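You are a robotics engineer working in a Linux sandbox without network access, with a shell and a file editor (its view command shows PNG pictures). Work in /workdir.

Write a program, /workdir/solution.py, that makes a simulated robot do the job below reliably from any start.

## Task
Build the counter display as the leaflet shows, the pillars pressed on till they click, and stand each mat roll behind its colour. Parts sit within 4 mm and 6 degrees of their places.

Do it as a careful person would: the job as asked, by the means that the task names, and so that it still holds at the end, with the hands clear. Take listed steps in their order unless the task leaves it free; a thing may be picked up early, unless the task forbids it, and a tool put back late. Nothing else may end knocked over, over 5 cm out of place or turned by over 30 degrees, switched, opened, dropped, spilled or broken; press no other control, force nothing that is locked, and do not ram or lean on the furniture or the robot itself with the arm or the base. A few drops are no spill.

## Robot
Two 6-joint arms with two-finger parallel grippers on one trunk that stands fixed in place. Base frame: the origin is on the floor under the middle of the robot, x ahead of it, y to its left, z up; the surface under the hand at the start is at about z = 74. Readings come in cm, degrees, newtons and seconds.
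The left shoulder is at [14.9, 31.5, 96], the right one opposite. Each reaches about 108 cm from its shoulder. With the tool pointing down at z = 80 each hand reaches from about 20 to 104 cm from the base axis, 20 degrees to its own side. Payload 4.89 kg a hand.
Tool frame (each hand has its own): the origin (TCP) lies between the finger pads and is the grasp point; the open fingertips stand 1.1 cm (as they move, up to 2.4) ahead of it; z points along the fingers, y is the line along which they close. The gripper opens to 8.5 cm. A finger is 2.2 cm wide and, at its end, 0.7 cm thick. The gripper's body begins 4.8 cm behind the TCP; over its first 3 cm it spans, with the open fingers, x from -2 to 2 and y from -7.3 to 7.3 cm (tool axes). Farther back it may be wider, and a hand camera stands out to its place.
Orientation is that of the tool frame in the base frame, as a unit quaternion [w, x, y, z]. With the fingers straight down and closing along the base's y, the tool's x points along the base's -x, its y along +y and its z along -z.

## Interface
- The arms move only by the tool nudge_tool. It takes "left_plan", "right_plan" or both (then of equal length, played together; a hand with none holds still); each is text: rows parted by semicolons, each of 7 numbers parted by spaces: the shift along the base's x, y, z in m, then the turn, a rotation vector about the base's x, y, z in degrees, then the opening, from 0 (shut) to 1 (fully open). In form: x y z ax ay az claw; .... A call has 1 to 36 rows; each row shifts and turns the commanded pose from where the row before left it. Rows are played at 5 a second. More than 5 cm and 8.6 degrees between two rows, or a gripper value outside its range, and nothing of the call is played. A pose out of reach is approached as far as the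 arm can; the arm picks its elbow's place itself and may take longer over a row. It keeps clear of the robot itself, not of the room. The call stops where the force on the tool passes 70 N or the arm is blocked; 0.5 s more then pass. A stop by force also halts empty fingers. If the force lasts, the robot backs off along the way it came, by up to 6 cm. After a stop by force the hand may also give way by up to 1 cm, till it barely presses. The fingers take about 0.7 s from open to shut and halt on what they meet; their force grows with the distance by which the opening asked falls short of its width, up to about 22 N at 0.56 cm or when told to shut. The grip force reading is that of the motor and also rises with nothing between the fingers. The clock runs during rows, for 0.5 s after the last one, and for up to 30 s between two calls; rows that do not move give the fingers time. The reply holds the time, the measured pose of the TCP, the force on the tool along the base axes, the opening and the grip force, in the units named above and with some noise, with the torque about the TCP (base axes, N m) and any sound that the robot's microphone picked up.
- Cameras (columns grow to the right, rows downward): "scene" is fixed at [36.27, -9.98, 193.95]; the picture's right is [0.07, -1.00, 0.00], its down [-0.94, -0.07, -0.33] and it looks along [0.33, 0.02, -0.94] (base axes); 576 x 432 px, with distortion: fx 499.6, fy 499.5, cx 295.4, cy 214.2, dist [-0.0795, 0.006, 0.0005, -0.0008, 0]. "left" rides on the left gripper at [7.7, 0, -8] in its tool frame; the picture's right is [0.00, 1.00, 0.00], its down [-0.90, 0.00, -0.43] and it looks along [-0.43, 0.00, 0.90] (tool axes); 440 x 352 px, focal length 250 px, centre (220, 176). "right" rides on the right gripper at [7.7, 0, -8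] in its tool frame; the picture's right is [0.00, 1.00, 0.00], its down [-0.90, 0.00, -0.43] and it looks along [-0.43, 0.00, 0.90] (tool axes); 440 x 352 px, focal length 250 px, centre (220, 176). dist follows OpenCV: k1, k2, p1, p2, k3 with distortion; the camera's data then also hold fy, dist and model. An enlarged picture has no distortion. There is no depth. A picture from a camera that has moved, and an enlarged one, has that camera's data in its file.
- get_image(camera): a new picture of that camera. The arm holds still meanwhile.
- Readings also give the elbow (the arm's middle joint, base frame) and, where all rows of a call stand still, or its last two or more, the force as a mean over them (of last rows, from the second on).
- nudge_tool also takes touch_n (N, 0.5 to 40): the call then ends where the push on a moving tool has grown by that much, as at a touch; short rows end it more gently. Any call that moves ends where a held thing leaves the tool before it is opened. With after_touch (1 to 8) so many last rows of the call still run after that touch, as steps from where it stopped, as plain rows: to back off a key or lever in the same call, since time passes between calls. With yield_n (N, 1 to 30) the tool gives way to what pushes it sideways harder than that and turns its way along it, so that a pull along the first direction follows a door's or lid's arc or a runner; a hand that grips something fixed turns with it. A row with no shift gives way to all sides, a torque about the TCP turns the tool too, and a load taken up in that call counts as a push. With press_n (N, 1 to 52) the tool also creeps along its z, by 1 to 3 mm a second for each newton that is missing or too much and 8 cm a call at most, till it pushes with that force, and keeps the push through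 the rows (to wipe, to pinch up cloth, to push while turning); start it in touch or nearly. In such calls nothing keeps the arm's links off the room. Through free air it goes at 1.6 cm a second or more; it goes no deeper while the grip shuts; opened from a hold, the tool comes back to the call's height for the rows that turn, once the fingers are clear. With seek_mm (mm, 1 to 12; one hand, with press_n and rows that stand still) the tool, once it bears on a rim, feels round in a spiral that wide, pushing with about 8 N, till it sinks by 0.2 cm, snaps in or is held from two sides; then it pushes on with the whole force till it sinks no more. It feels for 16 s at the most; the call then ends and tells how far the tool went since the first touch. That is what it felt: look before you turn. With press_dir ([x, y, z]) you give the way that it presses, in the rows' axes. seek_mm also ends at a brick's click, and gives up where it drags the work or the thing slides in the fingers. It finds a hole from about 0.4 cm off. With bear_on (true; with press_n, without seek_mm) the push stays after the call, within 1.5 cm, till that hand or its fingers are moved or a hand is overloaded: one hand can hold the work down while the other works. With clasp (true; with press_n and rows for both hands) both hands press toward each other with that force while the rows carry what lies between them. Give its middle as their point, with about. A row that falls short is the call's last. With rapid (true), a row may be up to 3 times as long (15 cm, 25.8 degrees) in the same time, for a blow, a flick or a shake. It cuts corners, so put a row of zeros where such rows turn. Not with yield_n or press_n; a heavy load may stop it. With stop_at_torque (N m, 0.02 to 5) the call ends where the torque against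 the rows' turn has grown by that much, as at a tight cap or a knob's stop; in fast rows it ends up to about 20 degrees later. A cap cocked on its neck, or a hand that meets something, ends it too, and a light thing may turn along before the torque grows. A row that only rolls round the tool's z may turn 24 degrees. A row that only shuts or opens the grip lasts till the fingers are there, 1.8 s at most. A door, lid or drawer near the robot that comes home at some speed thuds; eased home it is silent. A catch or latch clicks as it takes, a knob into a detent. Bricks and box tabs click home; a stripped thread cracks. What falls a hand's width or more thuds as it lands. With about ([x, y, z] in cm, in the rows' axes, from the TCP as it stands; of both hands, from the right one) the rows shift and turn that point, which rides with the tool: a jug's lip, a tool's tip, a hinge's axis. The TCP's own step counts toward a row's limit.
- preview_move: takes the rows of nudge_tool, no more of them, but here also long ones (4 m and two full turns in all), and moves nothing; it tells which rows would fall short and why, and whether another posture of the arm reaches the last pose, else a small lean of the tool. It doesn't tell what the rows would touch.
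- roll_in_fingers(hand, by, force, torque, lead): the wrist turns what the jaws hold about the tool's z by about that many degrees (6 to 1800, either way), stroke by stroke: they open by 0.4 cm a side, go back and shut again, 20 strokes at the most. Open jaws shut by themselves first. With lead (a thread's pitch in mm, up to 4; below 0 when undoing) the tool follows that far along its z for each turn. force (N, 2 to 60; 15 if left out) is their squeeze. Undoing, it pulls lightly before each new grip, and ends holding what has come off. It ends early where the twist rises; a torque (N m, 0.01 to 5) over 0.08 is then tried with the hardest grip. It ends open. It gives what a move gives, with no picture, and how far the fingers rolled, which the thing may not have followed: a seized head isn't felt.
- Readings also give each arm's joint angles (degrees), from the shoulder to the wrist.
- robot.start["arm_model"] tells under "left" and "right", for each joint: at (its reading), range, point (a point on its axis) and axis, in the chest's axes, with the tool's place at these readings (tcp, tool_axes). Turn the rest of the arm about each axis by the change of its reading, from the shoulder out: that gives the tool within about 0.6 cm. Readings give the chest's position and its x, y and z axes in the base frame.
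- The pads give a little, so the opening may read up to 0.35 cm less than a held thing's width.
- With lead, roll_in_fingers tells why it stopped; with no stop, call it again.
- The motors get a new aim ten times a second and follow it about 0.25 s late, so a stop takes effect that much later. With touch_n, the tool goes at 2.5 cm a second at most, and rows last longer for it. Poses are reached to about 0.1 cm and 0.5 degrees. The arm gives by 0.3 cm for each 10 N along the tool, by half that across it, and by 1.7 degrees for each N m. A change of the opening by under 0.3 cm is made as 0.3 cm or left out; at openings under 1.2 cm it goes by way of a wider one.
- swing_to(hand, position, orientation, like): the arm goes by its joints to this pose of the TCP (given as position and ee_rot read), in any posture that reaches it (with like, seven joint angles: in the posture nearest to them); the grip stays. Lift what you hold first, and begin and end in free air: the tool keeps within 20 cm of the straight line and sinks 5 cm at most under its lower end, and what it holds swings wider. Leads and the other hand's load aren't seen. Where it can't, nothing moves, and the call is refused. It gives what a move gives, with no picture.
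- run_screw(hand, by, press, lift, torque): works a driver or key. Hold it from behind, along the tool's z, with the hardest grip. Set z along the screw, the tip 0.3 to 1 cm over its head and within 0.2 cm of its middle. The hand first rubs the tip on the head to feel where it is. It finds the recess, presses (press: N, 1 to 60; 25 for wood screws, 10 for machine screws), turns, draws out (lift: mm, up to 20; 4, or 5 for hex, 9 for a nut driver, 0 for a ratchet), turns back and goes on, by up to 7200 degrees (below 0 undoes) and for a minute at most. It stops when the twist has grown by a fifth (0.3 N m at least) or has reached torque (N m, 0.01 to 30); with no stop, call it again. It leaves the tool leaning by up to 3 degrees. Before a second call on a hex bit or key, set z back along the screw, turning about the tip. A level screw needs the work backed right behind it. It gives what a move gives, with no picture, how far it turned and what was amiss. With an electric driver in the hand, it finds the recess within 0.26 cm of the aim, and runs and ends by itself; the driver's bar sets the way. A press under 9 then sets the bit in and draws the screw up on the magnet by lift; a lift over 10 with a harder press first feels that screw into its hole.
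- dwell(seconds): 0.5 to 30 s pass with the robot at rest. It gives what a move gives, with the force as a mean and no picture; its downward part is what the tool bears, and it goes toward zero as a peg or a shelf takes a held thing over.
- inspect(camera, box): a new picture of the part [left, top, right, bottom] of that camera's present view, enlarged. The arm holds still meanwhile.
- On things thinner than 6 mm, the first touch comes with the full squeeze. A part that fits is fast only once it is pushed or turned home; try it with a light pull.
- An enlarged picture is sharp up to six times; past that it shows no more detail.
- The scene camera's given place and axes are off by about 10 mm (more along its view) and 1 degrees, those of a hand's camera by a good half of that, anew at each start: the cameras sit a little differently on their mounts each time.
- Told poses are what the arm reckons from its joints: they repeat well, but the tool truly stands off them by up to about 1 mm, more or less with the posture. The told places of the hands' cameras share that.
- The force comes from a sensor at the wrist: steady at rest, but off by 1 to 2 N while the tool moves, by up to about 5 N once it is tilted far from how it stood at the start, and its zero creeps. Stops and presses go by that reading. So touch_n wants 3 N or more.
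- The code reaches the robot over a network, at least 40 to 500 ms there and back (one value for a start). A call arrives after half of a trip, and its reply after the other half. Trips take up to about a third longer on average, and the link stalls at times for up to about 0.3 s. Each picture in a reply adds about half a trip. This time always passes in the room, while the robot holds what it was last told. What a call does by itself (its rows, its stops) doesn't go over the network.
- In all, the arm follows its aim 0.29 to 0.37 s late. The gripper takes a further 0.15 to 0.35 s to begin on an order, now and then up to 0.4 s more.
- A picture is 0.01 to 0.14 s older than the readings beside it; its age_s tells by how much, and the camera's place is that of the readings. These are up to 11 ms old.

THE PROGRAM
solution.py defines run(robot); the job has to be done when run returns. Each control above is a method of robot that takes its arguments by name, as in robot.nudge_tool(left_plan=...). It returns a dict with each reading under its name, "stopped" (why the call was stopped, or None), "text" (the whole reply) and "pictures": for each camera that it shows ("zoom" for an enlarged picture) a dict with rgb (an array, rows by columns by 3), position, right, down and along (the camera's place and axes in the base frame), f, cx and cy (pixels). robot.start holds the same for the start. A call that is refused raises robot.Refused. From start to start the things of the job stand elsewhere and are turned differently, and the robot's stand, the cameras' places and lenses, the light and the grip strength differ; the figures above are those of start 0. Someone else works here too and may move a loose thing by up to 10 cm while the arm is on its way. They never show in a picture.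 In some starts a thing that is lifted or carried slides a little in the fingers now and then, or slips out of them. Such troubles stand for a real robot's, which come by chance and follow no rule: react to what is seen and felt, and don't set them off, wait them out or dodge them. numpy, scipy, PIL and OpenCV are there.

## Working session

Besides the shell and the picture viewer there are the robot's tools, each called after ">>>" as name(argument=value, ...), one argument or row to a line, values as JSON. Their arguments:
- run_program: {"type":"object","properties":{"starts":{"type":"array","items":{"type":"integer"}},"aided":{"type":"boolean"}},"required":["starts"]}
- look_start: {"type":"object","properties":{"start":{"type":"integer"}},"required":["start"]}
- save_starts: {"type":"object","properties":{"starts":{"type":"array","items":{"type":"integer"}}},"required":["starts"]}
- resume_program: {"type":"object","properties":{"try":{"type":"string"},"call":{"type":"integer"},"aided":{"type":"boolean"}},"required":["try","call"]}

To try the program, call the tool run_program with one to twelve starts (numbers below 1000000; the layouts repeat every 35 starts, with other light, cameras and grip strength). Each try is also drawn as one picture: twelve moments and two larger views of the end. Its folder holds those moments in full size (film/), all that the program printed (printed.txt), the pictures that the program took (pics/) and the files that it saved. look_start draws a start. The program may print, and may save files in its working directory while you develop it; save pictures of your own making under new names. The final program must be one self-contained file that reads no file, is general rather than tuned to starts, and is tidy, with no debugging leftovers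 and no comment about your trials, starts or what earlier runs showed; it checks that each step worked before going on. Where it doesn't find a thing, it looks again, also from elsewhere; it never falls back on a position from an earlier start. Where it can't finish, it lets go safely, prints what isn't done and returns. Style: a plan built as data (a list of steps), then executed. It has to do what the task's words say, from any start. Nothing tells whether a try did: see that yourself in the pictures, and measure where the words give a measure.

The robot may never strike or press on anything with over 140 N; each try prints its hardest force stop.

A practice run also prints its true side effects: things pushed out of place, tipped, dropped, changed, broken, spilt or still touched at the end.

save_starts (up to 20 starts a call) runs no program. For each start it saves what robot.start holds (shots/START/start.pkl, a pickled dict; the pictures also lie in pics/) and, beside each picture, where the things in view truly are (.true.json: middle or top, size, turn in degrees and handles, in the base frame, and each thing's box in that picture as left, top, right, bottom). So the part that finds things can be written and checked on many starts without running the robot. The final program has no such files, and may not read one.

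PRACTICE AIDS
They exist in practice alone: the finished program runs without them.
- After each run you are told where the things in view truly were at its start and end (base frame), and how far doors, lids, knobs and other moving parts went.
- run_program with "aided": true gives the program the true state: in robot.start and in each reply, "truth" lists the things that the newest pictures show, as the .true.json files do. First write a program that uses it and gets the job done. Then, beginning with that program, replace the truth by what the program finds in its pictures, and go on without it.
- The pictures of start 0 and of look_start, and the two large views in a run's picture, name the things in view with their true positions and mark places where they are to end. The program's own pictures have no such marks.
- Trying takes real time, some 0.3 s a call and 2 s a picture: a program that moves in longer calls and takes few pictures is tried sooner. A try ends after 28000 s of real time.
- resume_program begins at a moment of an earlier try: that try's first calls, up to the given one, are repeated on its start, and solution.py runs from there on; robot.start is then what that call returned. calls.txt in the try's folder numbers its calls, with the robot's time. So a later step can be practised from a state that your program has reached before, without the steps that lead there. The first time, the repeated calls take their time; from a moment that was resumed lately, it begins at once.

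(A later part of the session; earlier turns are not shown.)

View /workdir/v/a.png

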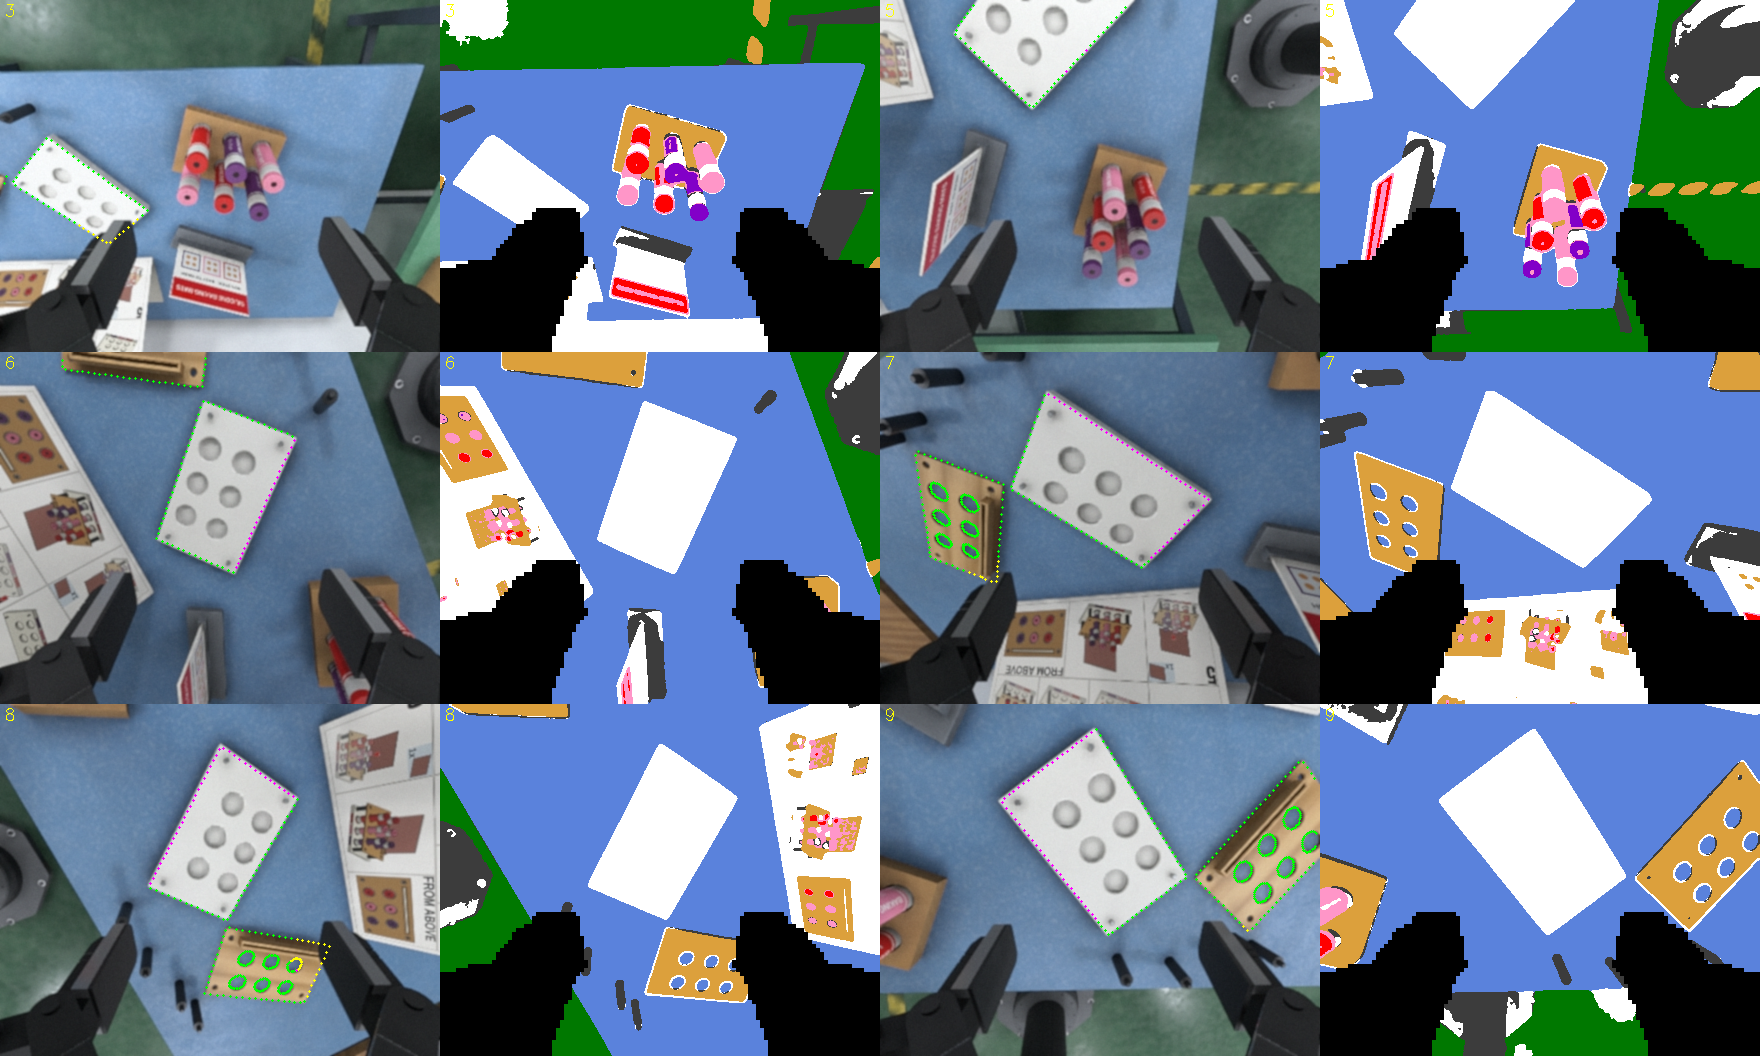

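```bash
cd /workdir && wc -l src/*.py && cat src/p5_cell.py
```

```text
  162 src/p1_geometry.py
  134 src/p2_things.py
  509 src/p3_vision.py
  368 src/p4_motion.py
  210 src/p5_cell.py
  554 src/p6_job.py
 1937 total


# ---------------------------------------------------------------- the workplace

# Poses of the right hand; the left one's are their mirror images.
PARKED = shift(45, -55, 110) @ DOWN
OVERVIEWS = [shift(60, -25, 113) @ pointing(0, 5), shift(77, -38, 111) @ pointing(90, 0),
             shift(75, -8, 110) @ pointing(-90, 0)]
OTHER_VIEWS = [shift(62, -46, 112) @ pointing(0, 5), shift(86, -24, 112) @ pointing(0, 10, 140),
               shift(66, -4, 112) @ pointing(10, 5)]
LOOSE = ["leaflet", "deck", "card", *COLUMNS, *COLUMNS, "roll holder"] + ["pillar"] * 4


def mirrored(side, pose):
    return MIRROR[side] @ pose @ MIRROR[side]


class Workplace:
    """The two arms and what is known of the things on the table."""

    def __init__(self, robot):
        self.arms = {side: Arm(robot, side) for side in MIRROR}
        self.things = [UNSEEN]
        self.display = []  # the base and the parts that sit on it
        self.table = None  # the outline of the table top, as far as it was seen
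        self.tried, self.setbacks = [], 0  # the grips and the troubles of the present step
        self.dice = np.random.default_rng(0)

    def other(self, arm):
        return next(other for other in self.arms.values() if other is not arm)

    def loaded(self):
        return [arm for arm in self.arms.values() if arm.load]

    def all_but(self, *excepted):
        return [thing for thing in self.things if thing not in excepted]

    def loose(self, kind):
        return [thing for thing in self.all_but(*self.display) if thing.kind == kind]

    def carrier(self):
        """The part of the display that the next parts go into."""
        return next((part for part in self.display if part.kind == "deck"), self.display[0])

    def seat(self, place):
        """A place on the base, told from the carrier."""
        return inv(self.carrier().pose) @ self.display[0].pose @ place

    def marks(self):
        """The parts that show best where the display stands."""
        return self.display if self.carrier().kind == "base" else [self.carrier()]

    def is_over_table(self, thing):
        corners = thing.solids()[0].corners()
        return min(cv2.pointPolygonTest(self.table, corner[:2].tolist(), True) for corner in corners) >= 0

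    # ---- moving

    def gaps(self, arm):
        carried, things = arm.carried(), self.all_but(arm.load) + [THE_TABLE]
        other = self.other(arm).balls()
        return lambda tools: clearance(arm.side, tools, carried, things, other)

    def travel(self, arm, goal, opening=None):
        arm.take_way(route(arm.side, arm.tool, goal, self.gaps(arm)), opening)

    def park(self, arm):
        goal = mirrored(arm.side, PARKED)
        if distance(arm.tool, goal) > 2:
            self.travel(arm, goal)

    def park_both(self):
        """Parks the arms in whichever order leaves each a free way."""
        first, second = self.arms.values()
        try:
            self.park(first)
        except Trouble:
            self.park(second)
            self.park(first)
        self.park(second)

    def rise(self, arm, height):
        """Goes straight up by so much, or as far as that is free."""
        way = straight(arm.tool, shift(z=height) @ arm.tool)
        gaps = self.gaps(arm)([arm.tool] + way)
        free = np.logical_and.accumulate(gaps[1:] > min(gaps[0] - 0.1, 1.0))
        if free.any():
            arm.go(way[free.sum() - 1])

    def take_turn(self, side):
        self.park(self.other(self.arms[side]))
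        return self.arms[side]

    # ---- looking

    def view(self, arm, subjects, distances, dislike):
        """Brings the camera to a free viewpoint on these things, the one disliked least."""
        spots = np.array([subject.middle() for subject in subjects])
        tools = np.concatenate([viewpoints(arm.side, spots.mean(0), away) for away in distances])
        tools = tools[reachable(arm.side, tools)]
        joints, eyes = solve_arm(arm.side, tools)[0], (tools @ CAMERA)[:, :3, 3]
        sights = spots.mean(0) - eyes
        sights /= np.linalg.norm(sights, axis=1, keepdims=True)
        working = self.other(arm).balls()
        solids = [solid for thing in self.all_but(UNSEEN, *subjects) + [THE_TABLE] for solid in thing.solids()]
        solids += [Solid(shift(*ball[:3]), np.full(3, ball[3]), 0, True) for ball in working if ball[3] > 2]
        corners = subjects[0].solids()[0].corners()
        targets = np.vstack([spots, 0.2 * spots[0] + 0.8 * corners[::len(corners) // 8]])
        hidden = np.mean([np.min([s.entry(spot, eyes, 0.7) for s in solids], 0) < 1 for spot in targets], 0)
        effort = np.abs(joints - solve_arm(arm.side, arm.tool)[0]).max(1) / 150
        costs = dislike(sights, joints) + 10 * hidden + np.nan_to_num(effort) + 3 * strain(arm.side, tools)
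        costs += self.dice.uniform(0, 2 * self.setbacks, len(costs))  # after a trouble: from elsewhere
        # The other arm may be at work: it needs room to go on downward.
        room = np.vstack([working, working - (0, 0, 6, 0)])
        free = clearance(arm.side, tools, arm.carried(), self.things + [THE_TABLE], room) > 3.5
        if not free.any():
            raise Trouble("no place to look from")
        self.travel(arm, tools[free][costs[free].argmin()])

    def overview(self, views):
        pictures = {}
        self.park_both()
        for side in MIRROR:
            arm, pictures[side] = self.take_turn(side), []
            for view in views:
                self.travel(arm, mirrored(side, view), None if arm.load else FULL_GAP)
                pictures[side].append(arm.picture())
                pictures[side][-1].blot(arm.balls()[arm.load_rows()], 1.5)
        return pictures

    def calibrate(self):
        """Finds the base and, from pictures of it all round, how the cameras sit on the hands."""
        pictures = self.overview(OVERVIEWS + OTHER_VIEWS * bool(self.setbacks))
        score, base = find_base(pictures.values())
        if score < 0.33:
            raise Trouble("the base is not to be seen")
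        for side in ("left", "right"):
            arm = self.take_turn(side)
            for roll in (85, 0, -85, -150):
                self.view(arm, [base], (36, 42),
                          lambda sights, joints: np.abs(joints[:, 5] - roll) / 20 + 4 * sights[:, 2])
                pictures[side].append(arm.picture())
        every = sum(pictures.values(), [])
        told = {side: pictures[side][0].pose for side in MIRROR}
        adjust_cameras(pictures.values(), [base])
        face_front(base, every)
        score, deck = find("deck", every, [base])
        marks = [base, deck] if score > 0.3 else [base]
        adjust_cameras(pictures.values(), marks, FINE)
        if min(support(own, [base], marks) for own in pictures.values()) < 0.6:
            raise Trouble("the pictures of the base do not agree")
        for side, arm in self.arms.items():
            arm.mount = arm.mount @ inv(told[side]) @ pictures[side][0].pose
            arm.hand_margin = 0.35
        self.display, self.things = [base], [UNSEEN] + marks
        self.table = cv2.convexHull(np.float32(GRID[table_share(every, [], 6) > 0.75]))
        return every

    def survey(self, pictures=None):
        """Brings what is known up to date; looks from elsewhere too if anything is missing."""
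        pictures = pictures or sum(self.overview(OVERVIEWS).values(), [])
        if not self.locate(pictures):
            self.things.append(UNSEEN)
            self.locate(pictures + sum(self.overview(OTHER_VIEWS).values(), []))

    def locate(self, pictures):
        """Keeps the things that are where they were and searches for the rest; True if none lack."""
        held = [arm.load for arm in self.loaded()]
        scene = self.all_but(UNSEEN, *held)
        complete = self.locate_display(pictures, scene)
        if complete:
            self.display = [part for part in self.display if part.kind not in (*COLUMNS, "card")
                            or support(pictures, [part], scene, 0.8 if part.kind == "card" else 0.3) > 0.3]
        known = self.display + held + [
            thing for thing in self.all_but(UNSEEN, *self.display, *held)
            if thing.kind == "card holder" or follow(pictures, [thing], [thing], scene)]
        for number, kind in enumerate(LOOSE):
            if sum(thing.kind == kind for thing in known) <= LOOSE[:number].count(kind):
                thing = look_for(kind, pictures, known, self.setbacks and kind in HANDLING)
                if not thing:
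                    complete = False
                    known += self.loose(kind) if kind == "leaflet" else []
                    continue
                known.append(thing)
                if kind == "card" and np.allclose(thing.pose[2, 2:], (1, TABLE_TOP + 1.6)):
                    known = [other for other in known if other.kind != "card holder"]
                    known.append(Thing("card holder", thing.pose @ shift(z=-1.6)))
        self.things = known
        for thing in self.all_but(*self.display):
            if thing.kind in COLUMNS:
                follow(pictures, [thing], [thing], known)
        return complete

    def locate_display(self, pictures, scene):
        carrier = self.carrier()
        if follow(pictures, self.marks(), self.display, scene):
            return True
        height = carrier.pose[2, 3] - TABLE_TOP
        _, layers, yaws = RESTS[carrier.kind][0]
        rest = shift(z=height), [(level + height, colours) for level, colours in layers], yaws
        held = [arm.load for arm in self.loaded()]
        score, found = find(carrier.kind, pictures, held, [rest])
        if score < 0.15:
            return False
        if carrier.kind == "base":
            face_front(found, pictures)
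        motion = found.pose @ inv(carrier.pose)
        for part in self.display:
            part.pose = motion @ part.pose
        return follow(pictures, self.marks(), self.display, self.display + held)
```

```bash
cd /workdir && cat src/p1_geometry.py src/p2_things.py
```

```text
"""Builds the counter display: pillars, deck, mat rolls, header card.

Lengths are in cm, angles in degrees, poses are 4 x 4 matrices in the base frame.
"""
from copy import copy
from dataclasses import dataclass, replace
from itertools import product

import cv2
import numpy as np
from scipy.ndimage import gaussian_filter, map_coordinates
from scipy.spatial.distance import cdist
from scipy.spatial.transform import Rotation


class Trouble(Exception):
    """Something did not go as planned; the step looks again and tries anew."""


# ---------------------------------------------------------------- poses

def shift(x=0.0, y=0.0, z=0.0):
    pose = np.eye(4)
    pose[:3, 3] = x, y, z
    return pose


def turn(x=0.0, y=0.0, z=0.0):
    pose = np.eye(4)
    pose[:3, :3] = cv2.Rodrigues(np.radians([float(x), float(y), float(z)]))[0]
    return pose


def offset(six):
    return shift(*six[:3]) @ turn(*six[3:])


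def apply(pose, points):
    return np.asarray(points, float) @ pose[:3, :3].T + pose[:3, 3]


def placed(pose, position):
    pose = pose.copy()
    pose[:3, 3] = position
    return pose


def turn_between(a, b):
    return Rotation.from_matrix(b[:3, :3] @ a[:3, :3].T).as_rotvec(degrees=True)


def distance(a, b):
    return np.linalg.norm(a[:3, 3] - b[:3, 3])


def yaw_of(pose):
    return np.degrees(np.arctan2(pose[1, 0], pose[0, 0]))


def straight(a, b, step=2.0, sweep=6.0):
    """The poses after a, up to b, on the straight way."""
    way, angle = b[:3, 3] - a[:3, 3], turn_between(a, b)
    count = int(max(1, np.ceil(np.linalg.norm(way) / step), np.ceil(np.linalg.norm(angle) / sweep)))
    return [placed(turn(*angle * k / count) @ a, a[:3, 3] + way * k / count)
            for k in range(1, count + 1)]


inv = np.linalg.inv
UP = np.array([0.0, 0.0, 1.0])
DOWN = turn(y=180)


def pointing(heading, tilt, roll=0.0):
    """The tool with its fingers down, leaning by tilt towards heading."""
    return turn(z=heading) @ turn(y=-tilt) @ DOWN @ turn(z=roll)


# ---------------------------------------------------------------- the robot's shape

SHOULDER = np.array([6.0, -42.0, 96.0])
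UPPER_ARM, FOREARM, WRIST_SIDE, WRIST_LINK, HAND_LENGTH = 42.5, 39.2, 13.4, 10.0, 24.2
JOINT_LOW = np.array([-150.0, -80.0, 9.0, -60.0, 14.0, -171.0])
JOINT_HIGH = np.array([150.0, 108.0, 155.0, 265.0, 166.0, 171.0])
MIRROR = {"right": np.eye(4), "left": np.diag([1.0, -1.0, 1.0, 1.0])}
FULL_GAP = 8.5
CAMERA = shift(7.7, 0, -8) @ turn(y=-25.47) @ turn(z=90)


def solve_arm(side, tools):
    """Joint angles (NaN where out of reach) and the elbow and wrist points for tool poses."""
    mirror = MIRROR[side]
    tools = mirror @ np.reshape(tools, (-1, 4, 4)) @ mirror
    x, z = tools[:, :3, 0], tools[:, :3, 2]
    wrist = tools[:, :3, 3] - HAND_LENGTH * z - SHOULDER
    radius = np.hypot(wrist[:, 0], wrist[:, 1])
    heading = np.arctan2(wrist[:, 1], wrist[:, 0]) - np.arcsin(np.minimum(WRIST_SIDE / radius, 1))
    ahead = np.column_stack([np.cos(heading), np.sin(heading), 0 * heading])
    inward = np.cross(UP, ahead)
    pitch = np.arctan2((z * ahead).sum(1), -z[:, 2])
    link = np.cos(pitch)[:, None] * ahead + np.sin(pitch)[:, None] * UP
    knuckle = wrist - WRIST_LINK * link
    out, up = (knuckle * ahead).sum(1), knuckle[:, 2]
    cosine = (out ** 2 + up ** 2 - UPPER_ARM ** 2 - FOREARM ** 2) / (2 * UPPER_ARM * FOREARM)
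    bend = np.arccos(np.clip(cosine, -1, 1))
    lift = np.arctan2(out, up) - np.arctan2(FOREARM * np.sin(bend), UPPER_ARM + FOREARM * np.cos(bend))
    swing = np.arccos(np.clip((z * inward).sum(1), -1, 1))
    roll = np.arctan2(-(np.cross(link, x) * z).sum(1), -(link * x).sum(1))
    joints = np.degrees(np.column_stack([heading, lift, bend, pitch + lift + bend, swing, roll]))
    joints[((joints < JOINT_LOW) | (joints > JOINT_HIGH)).any(1)] = np.nan
    elbow = UPPER_ARM * (np.sin(lift)[:, None] * ahead + np.cos(lift)[:, None] * UP)
    points = np.stack([elbow, knuckle - WRIST_SIDE * inward, knuckle, wrist], 1) + SHOULDER
    return joints, points @ mirror[:3, :3]


def tool_at(side, joints):
    heading, lift, bend, wrist, swing, roll = joints
    tool = (shift(*SHOULDER) @ turn(z=heading) @ turn(y=lift) @ shift(z=UPPER_ARM)
            @ turn(y=bend) @ shift(0, WRIST_SIDE, FOREARM) @ turn(y=-wrist) @ shift(WRIST_LINK)
            @ turn(x=90 - swing) @ DOWN @ turn(z=roll) @ shift(z=HAND_LENGTH))
    return MIRROR[side] @ tool @ MIRROR[side]


def reachable(side, tools):
    return np.isfinite(solve_arm(side, tools)[0][:, 0])


def fingertip(gap):
    """How far the fingertips stand ahead of the TCP."""
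    return np.sqrt(5.72 ** 2 - (gap / 2 - 0.6) ** 2) - 3.29


def hand_balls(gap):
    """The hand as balls (x, y, z, radius) in the tool frame."""
    tip, pad = fingertip(gap), gap / 2
    finger = [(x, pad + y, tip, 0.0) for x in (-1.1, 0, 1.1) for y in (0, 0.7)]
    finger += [(x, pad + 0.65, tip - back, 0.65) for x in (-0.5, 0.5) for back in (1.0, 1.9, 2.8, 3.7)]
    joint = np.array([pad + 2.1, tip - 4.9])
    elbow = np.array([5.3 + 0.15 * gap, -6.2 - 0.25 * gap])
    links = [(pad + 1.0, tip - 4.5), joint, (2 * joint + elbow) / 3, (joint + 2 * elbow) / 3, elbow]
    finger += [(x, y, z, 1.0) for x in (-0.9, 0.9) for y, z in links]
    finger += [(0, 1.2, -6.7, 1.9), (0, 2.6, -8.8, 1.9), (-4.2, 0.7, -9.3, 1.5)]
    body = [(2.7 * np.cos(a), 2.7 * np.sin(a), -11.3, 1.3) for a in np.arange(8) * np.pi / 4]
    body += [(0, 0, z, 4.1) for z in (-14.0, -17.0, -20.5, -24.0, -26.5)]
    body += [(8.1, 0, -9.9, 2.1), (5.2, 0, -11.4, 1.0)]
    finger = np.array(finger, float)
    return np.vstack([finger, finger * [1, -1, 1, 1], body])


def arm_balls(side, tools, carried):
    """Centres (one set for each pose) and radii of the balls that cover arm, hand and load."""
    tools = np.reshape(tools, (-1, 4, 4))
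    elbow, first, second, third = solve_arm(side, tools)[1].transpose(1, 0, 2)
    links = [elbow + (first - elbow) * k for k in np.linspace(0.2, 1.0, 8)]
    links += [first + (second - first) * k for k in (-0.15, 0.35, 0.7, 1.0)]
    links += [second + (third - second) * k for k in (-0.25, 0.5)]
    inward, shoulder = second - first, apply(MIRROR[side], SHOULDER)
    upper = [shoulder + (elbow - shoulder) * k + inward for k in (0.4, 0.6, 0.8)]
    upper += [elbow + inward * k for k in (0, 0.6, 1.2)]
    hand = carried[:, :3] @ tools[:, :3, :3].transpose(0, 2, 1) + tools[:, None, :3, 3]
    return (np.concatenate([hand, np.stack(links + upper, 1)], 1),
            np.r_[carried[:, 3], [4.8] * len(links), [6.5] * len(upper)])



# ---------------------------------------------------------------- the things

TABLE_TOP = 74.0
TABLE, FLOOR, WHITE, DARK, WOOD, RED, PINK, PURPLE = (1 << bit for bit in range(8))
GAUDY = RED | PINK | PURPLE


@dataclass
class Solid:
    """A box, or a rod along z. Where it has colours, its outline is looked for in pictures."""
    pose: np.ndarray
    half: np.ndarray
    colours: int
    is_rod: bool = False
    taper: float = 1.0

    def corners(self):
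        x, y, z = self.half
        if self.is_rod:
            rim = circle(32) * self.half
        else:
            rim = np.array([(x, y, 0), (-x, y, 0), (-x, -y, 0), (x, -y, 0)])
        return apply(self.pose, np.vstack([rim - z * UP, self.taper * rim + z * UP]))

    def gap(self, points):
        """The signed distance of points from the surface."""
        local = np.abs((points - self.pose[:3, 3]) @ self.pose[:3, :3])
        if self.is_rod:
            local[..., 0], local[..., 1] = np.hypot(local[..., 0], local[..., 1]), 0
        over = local - self.half
        return np.linalg.norm(np.maximum(over, 0), axis=-1) + np.minimum(over.max(-1), 0)

    def entry(self, eye, points, margin):
        """Where the rays from the eye (0) through points (1) enter; infinite where they miss."""
        size = np.maximum(self.half + margin, 1e-4)
        start = (eye - self.pose[:3, 3]) @ self.pose[:3, :3] / size
        way = (points - eye) @ self.pose[:3, :3] / size + 1e-9
        planes = np.stack([(sign - start) / way for sign in (-1, 1)])
        near, far = planes.min(0).max(1), planes.max(0).min(1)
        if self.is_rod:
            square = (way[:, :2] ** 2).sum(1)
            closest = -(way[:, :2] @ start[:2]) / square
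            miss = ((start[:2] + closest[:, None] * way[:, :2]) ** 2).sum(1)
            chord = np.sqrt(np.maximum(1 - miss, 0) / square)
            near, far = np.maximum(near, closest - chord), np.minimum(far, closest + chord)
        return np.where((near < far) & (far > 0), near, np.inf)

    def balls(self):
        radius = self.half.min()
        axes = [np.linspace(-h, h, int(np.ceil(h)) + 1) for h in self.half - radius]
        centres = apply(self.pose, np.stack(np.meshgrid(*axes), -1).reshape(-1, 3))
        return np.column_stack([centres, np.full(len(centres), radius)])


def circle(count):
    angles = np.arange(count) * 2 * np.pi / count
    return np.column_stack([np.cos(angles), np.sin(angles), 0 * angles])


def block(length, width, low, high, colours=0, y=0.0):
    return Solid(shift(0, y, (low + high) / 2), np.array([length, width, high - low]) / 2, colours)


def rod(radius, low, high, colours=0, x=0.0, y=0.0):
    half = np.array([radius, radius, (high - low) / 2])
    return Solid(shift(x, y, (low + high) / 2), half, colours, True)


def mat_roll(colour):
    """A mat roll: its ends and its label have its colour, the bands between them are white or grey."""
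    return [rod(1.6, 0, 15), rod(1.6, 0.15, 1.1, colour), rod(1.6, 1.1, 3.35, WHITE | DARK),
            rod(1.6, 3.95, 11, colour), rod(1.6, 11.65, 13.9, WHITE | DARK), rod(1.6, 13.9, 14.85, colour)]


def leaf(side, colours=0):
    """One of the two boards of the leaflet's stand."""
    return Solid(shift(0, 4.75 * side, 13.25) @ turn(x=20 * side), np.array([21, 0.15, 14.1]), colours)


# Each thing's origin is the middle of its underside; its front is towards -y.
STUDS = [(x, y) for x in (-10.4, 10.4) for y in (-5.7, 5.7)]
COLUMNS = {"red roll": -5.8, "pink roll": 0.0, "purple roll": 5.8}
ROWS = (-4.2, 1.6)
RECESSES = [(x, y) for x in COLUMNS.values() for y in ROWS]
SLOT = 5.7
TAGS = [Solid(shift(x, -7.5, 1.04), np.array([2.33, 0.01, 0.68]), GAUDY) for x in COLUMNS.values()]
SHAPES = {
    "base": [block(24, 15, 0, 2), block(24, 15, 1.99, 2, WHITE)] + TAGS
    + [rod(0.4, 2, 3, 0, *at) for at in STUDS],
    "pillar": [rod(0.98, 0, 6, DARK), rod(0.49, 6, 6.8, DARK),
               replace(rod(0.49, 6.8, 7.1, DARK), taper=0.6)],
    "deck": [block(24, 15, 0, 0.6, WOOD), block(18.1, 1.5, 0.6, 2.6, WOOD, SLOT)],
    "card": [block(17, 0.4, 0, 15, WHITE | RED | PINK)]
    + [block(17, 0.02, 10.5, 15, RED | PINK, y) for y in (-0.2, 0.2)],
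    "roll holder": [block(19, 12.8, 0, 3.2, WOOD)],
    "card holder": [block(20, 7, 0, 1.6), block(18.1, 1.5, 1.6, 3.4)],
    "table": [block(300, 300, -30, 0)],
    "unseen": [block(140, 70, 0, 17), block(140, 30, 0, 27, 0, 28)],
    "leaflet": [leaf(-1, WHITE), leaf(1), block(41, 18.5, 0, 0.4)],
    **{kind: mat_roll(colour) for kind, colour in zip(COLUMNS, (RED, PINK, PURPLE))},
}
HOLES = {"deck": [rod(1.78, 0, 0.45, WOOD, *at) for at in RECESSES]}


@dataclass(eq=False)
class Thing:
    kind: str
    pose: np.ndarray
    squeeze: float = 1.0  # a roll gives between the fingers

    def solids(self, shapes=SHAPES):
        return [replace(solid, pose=self.pose @ solid.pose, half=solid.half * (1, self.squeeze, 1))
                for solid in shapes.get(self.kind, [])]

    def corners(self):
        return np.vstack([solid.corners() for solid in self.solids()])

    def is_rod(self):
        return SHAPES[self.kind][0].is_rod

    def is_lying(self):
        return abs(self.pose[2, 2]) < 0.5

    def middle(self):
        return self.solids()[0].pose[:3, 3]

    def gap(self, points):
        return np.min([solid.gap(points) for solid in self.solids()], axis=0)


THE_TABLE = Thing("table", shift(90, 0, TABLE_TOP))
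UNSEEN = Thing("unseen", shift(90, 0, TABLE_TOP) @ turn(z=-90))  # where things may stand before a look
```

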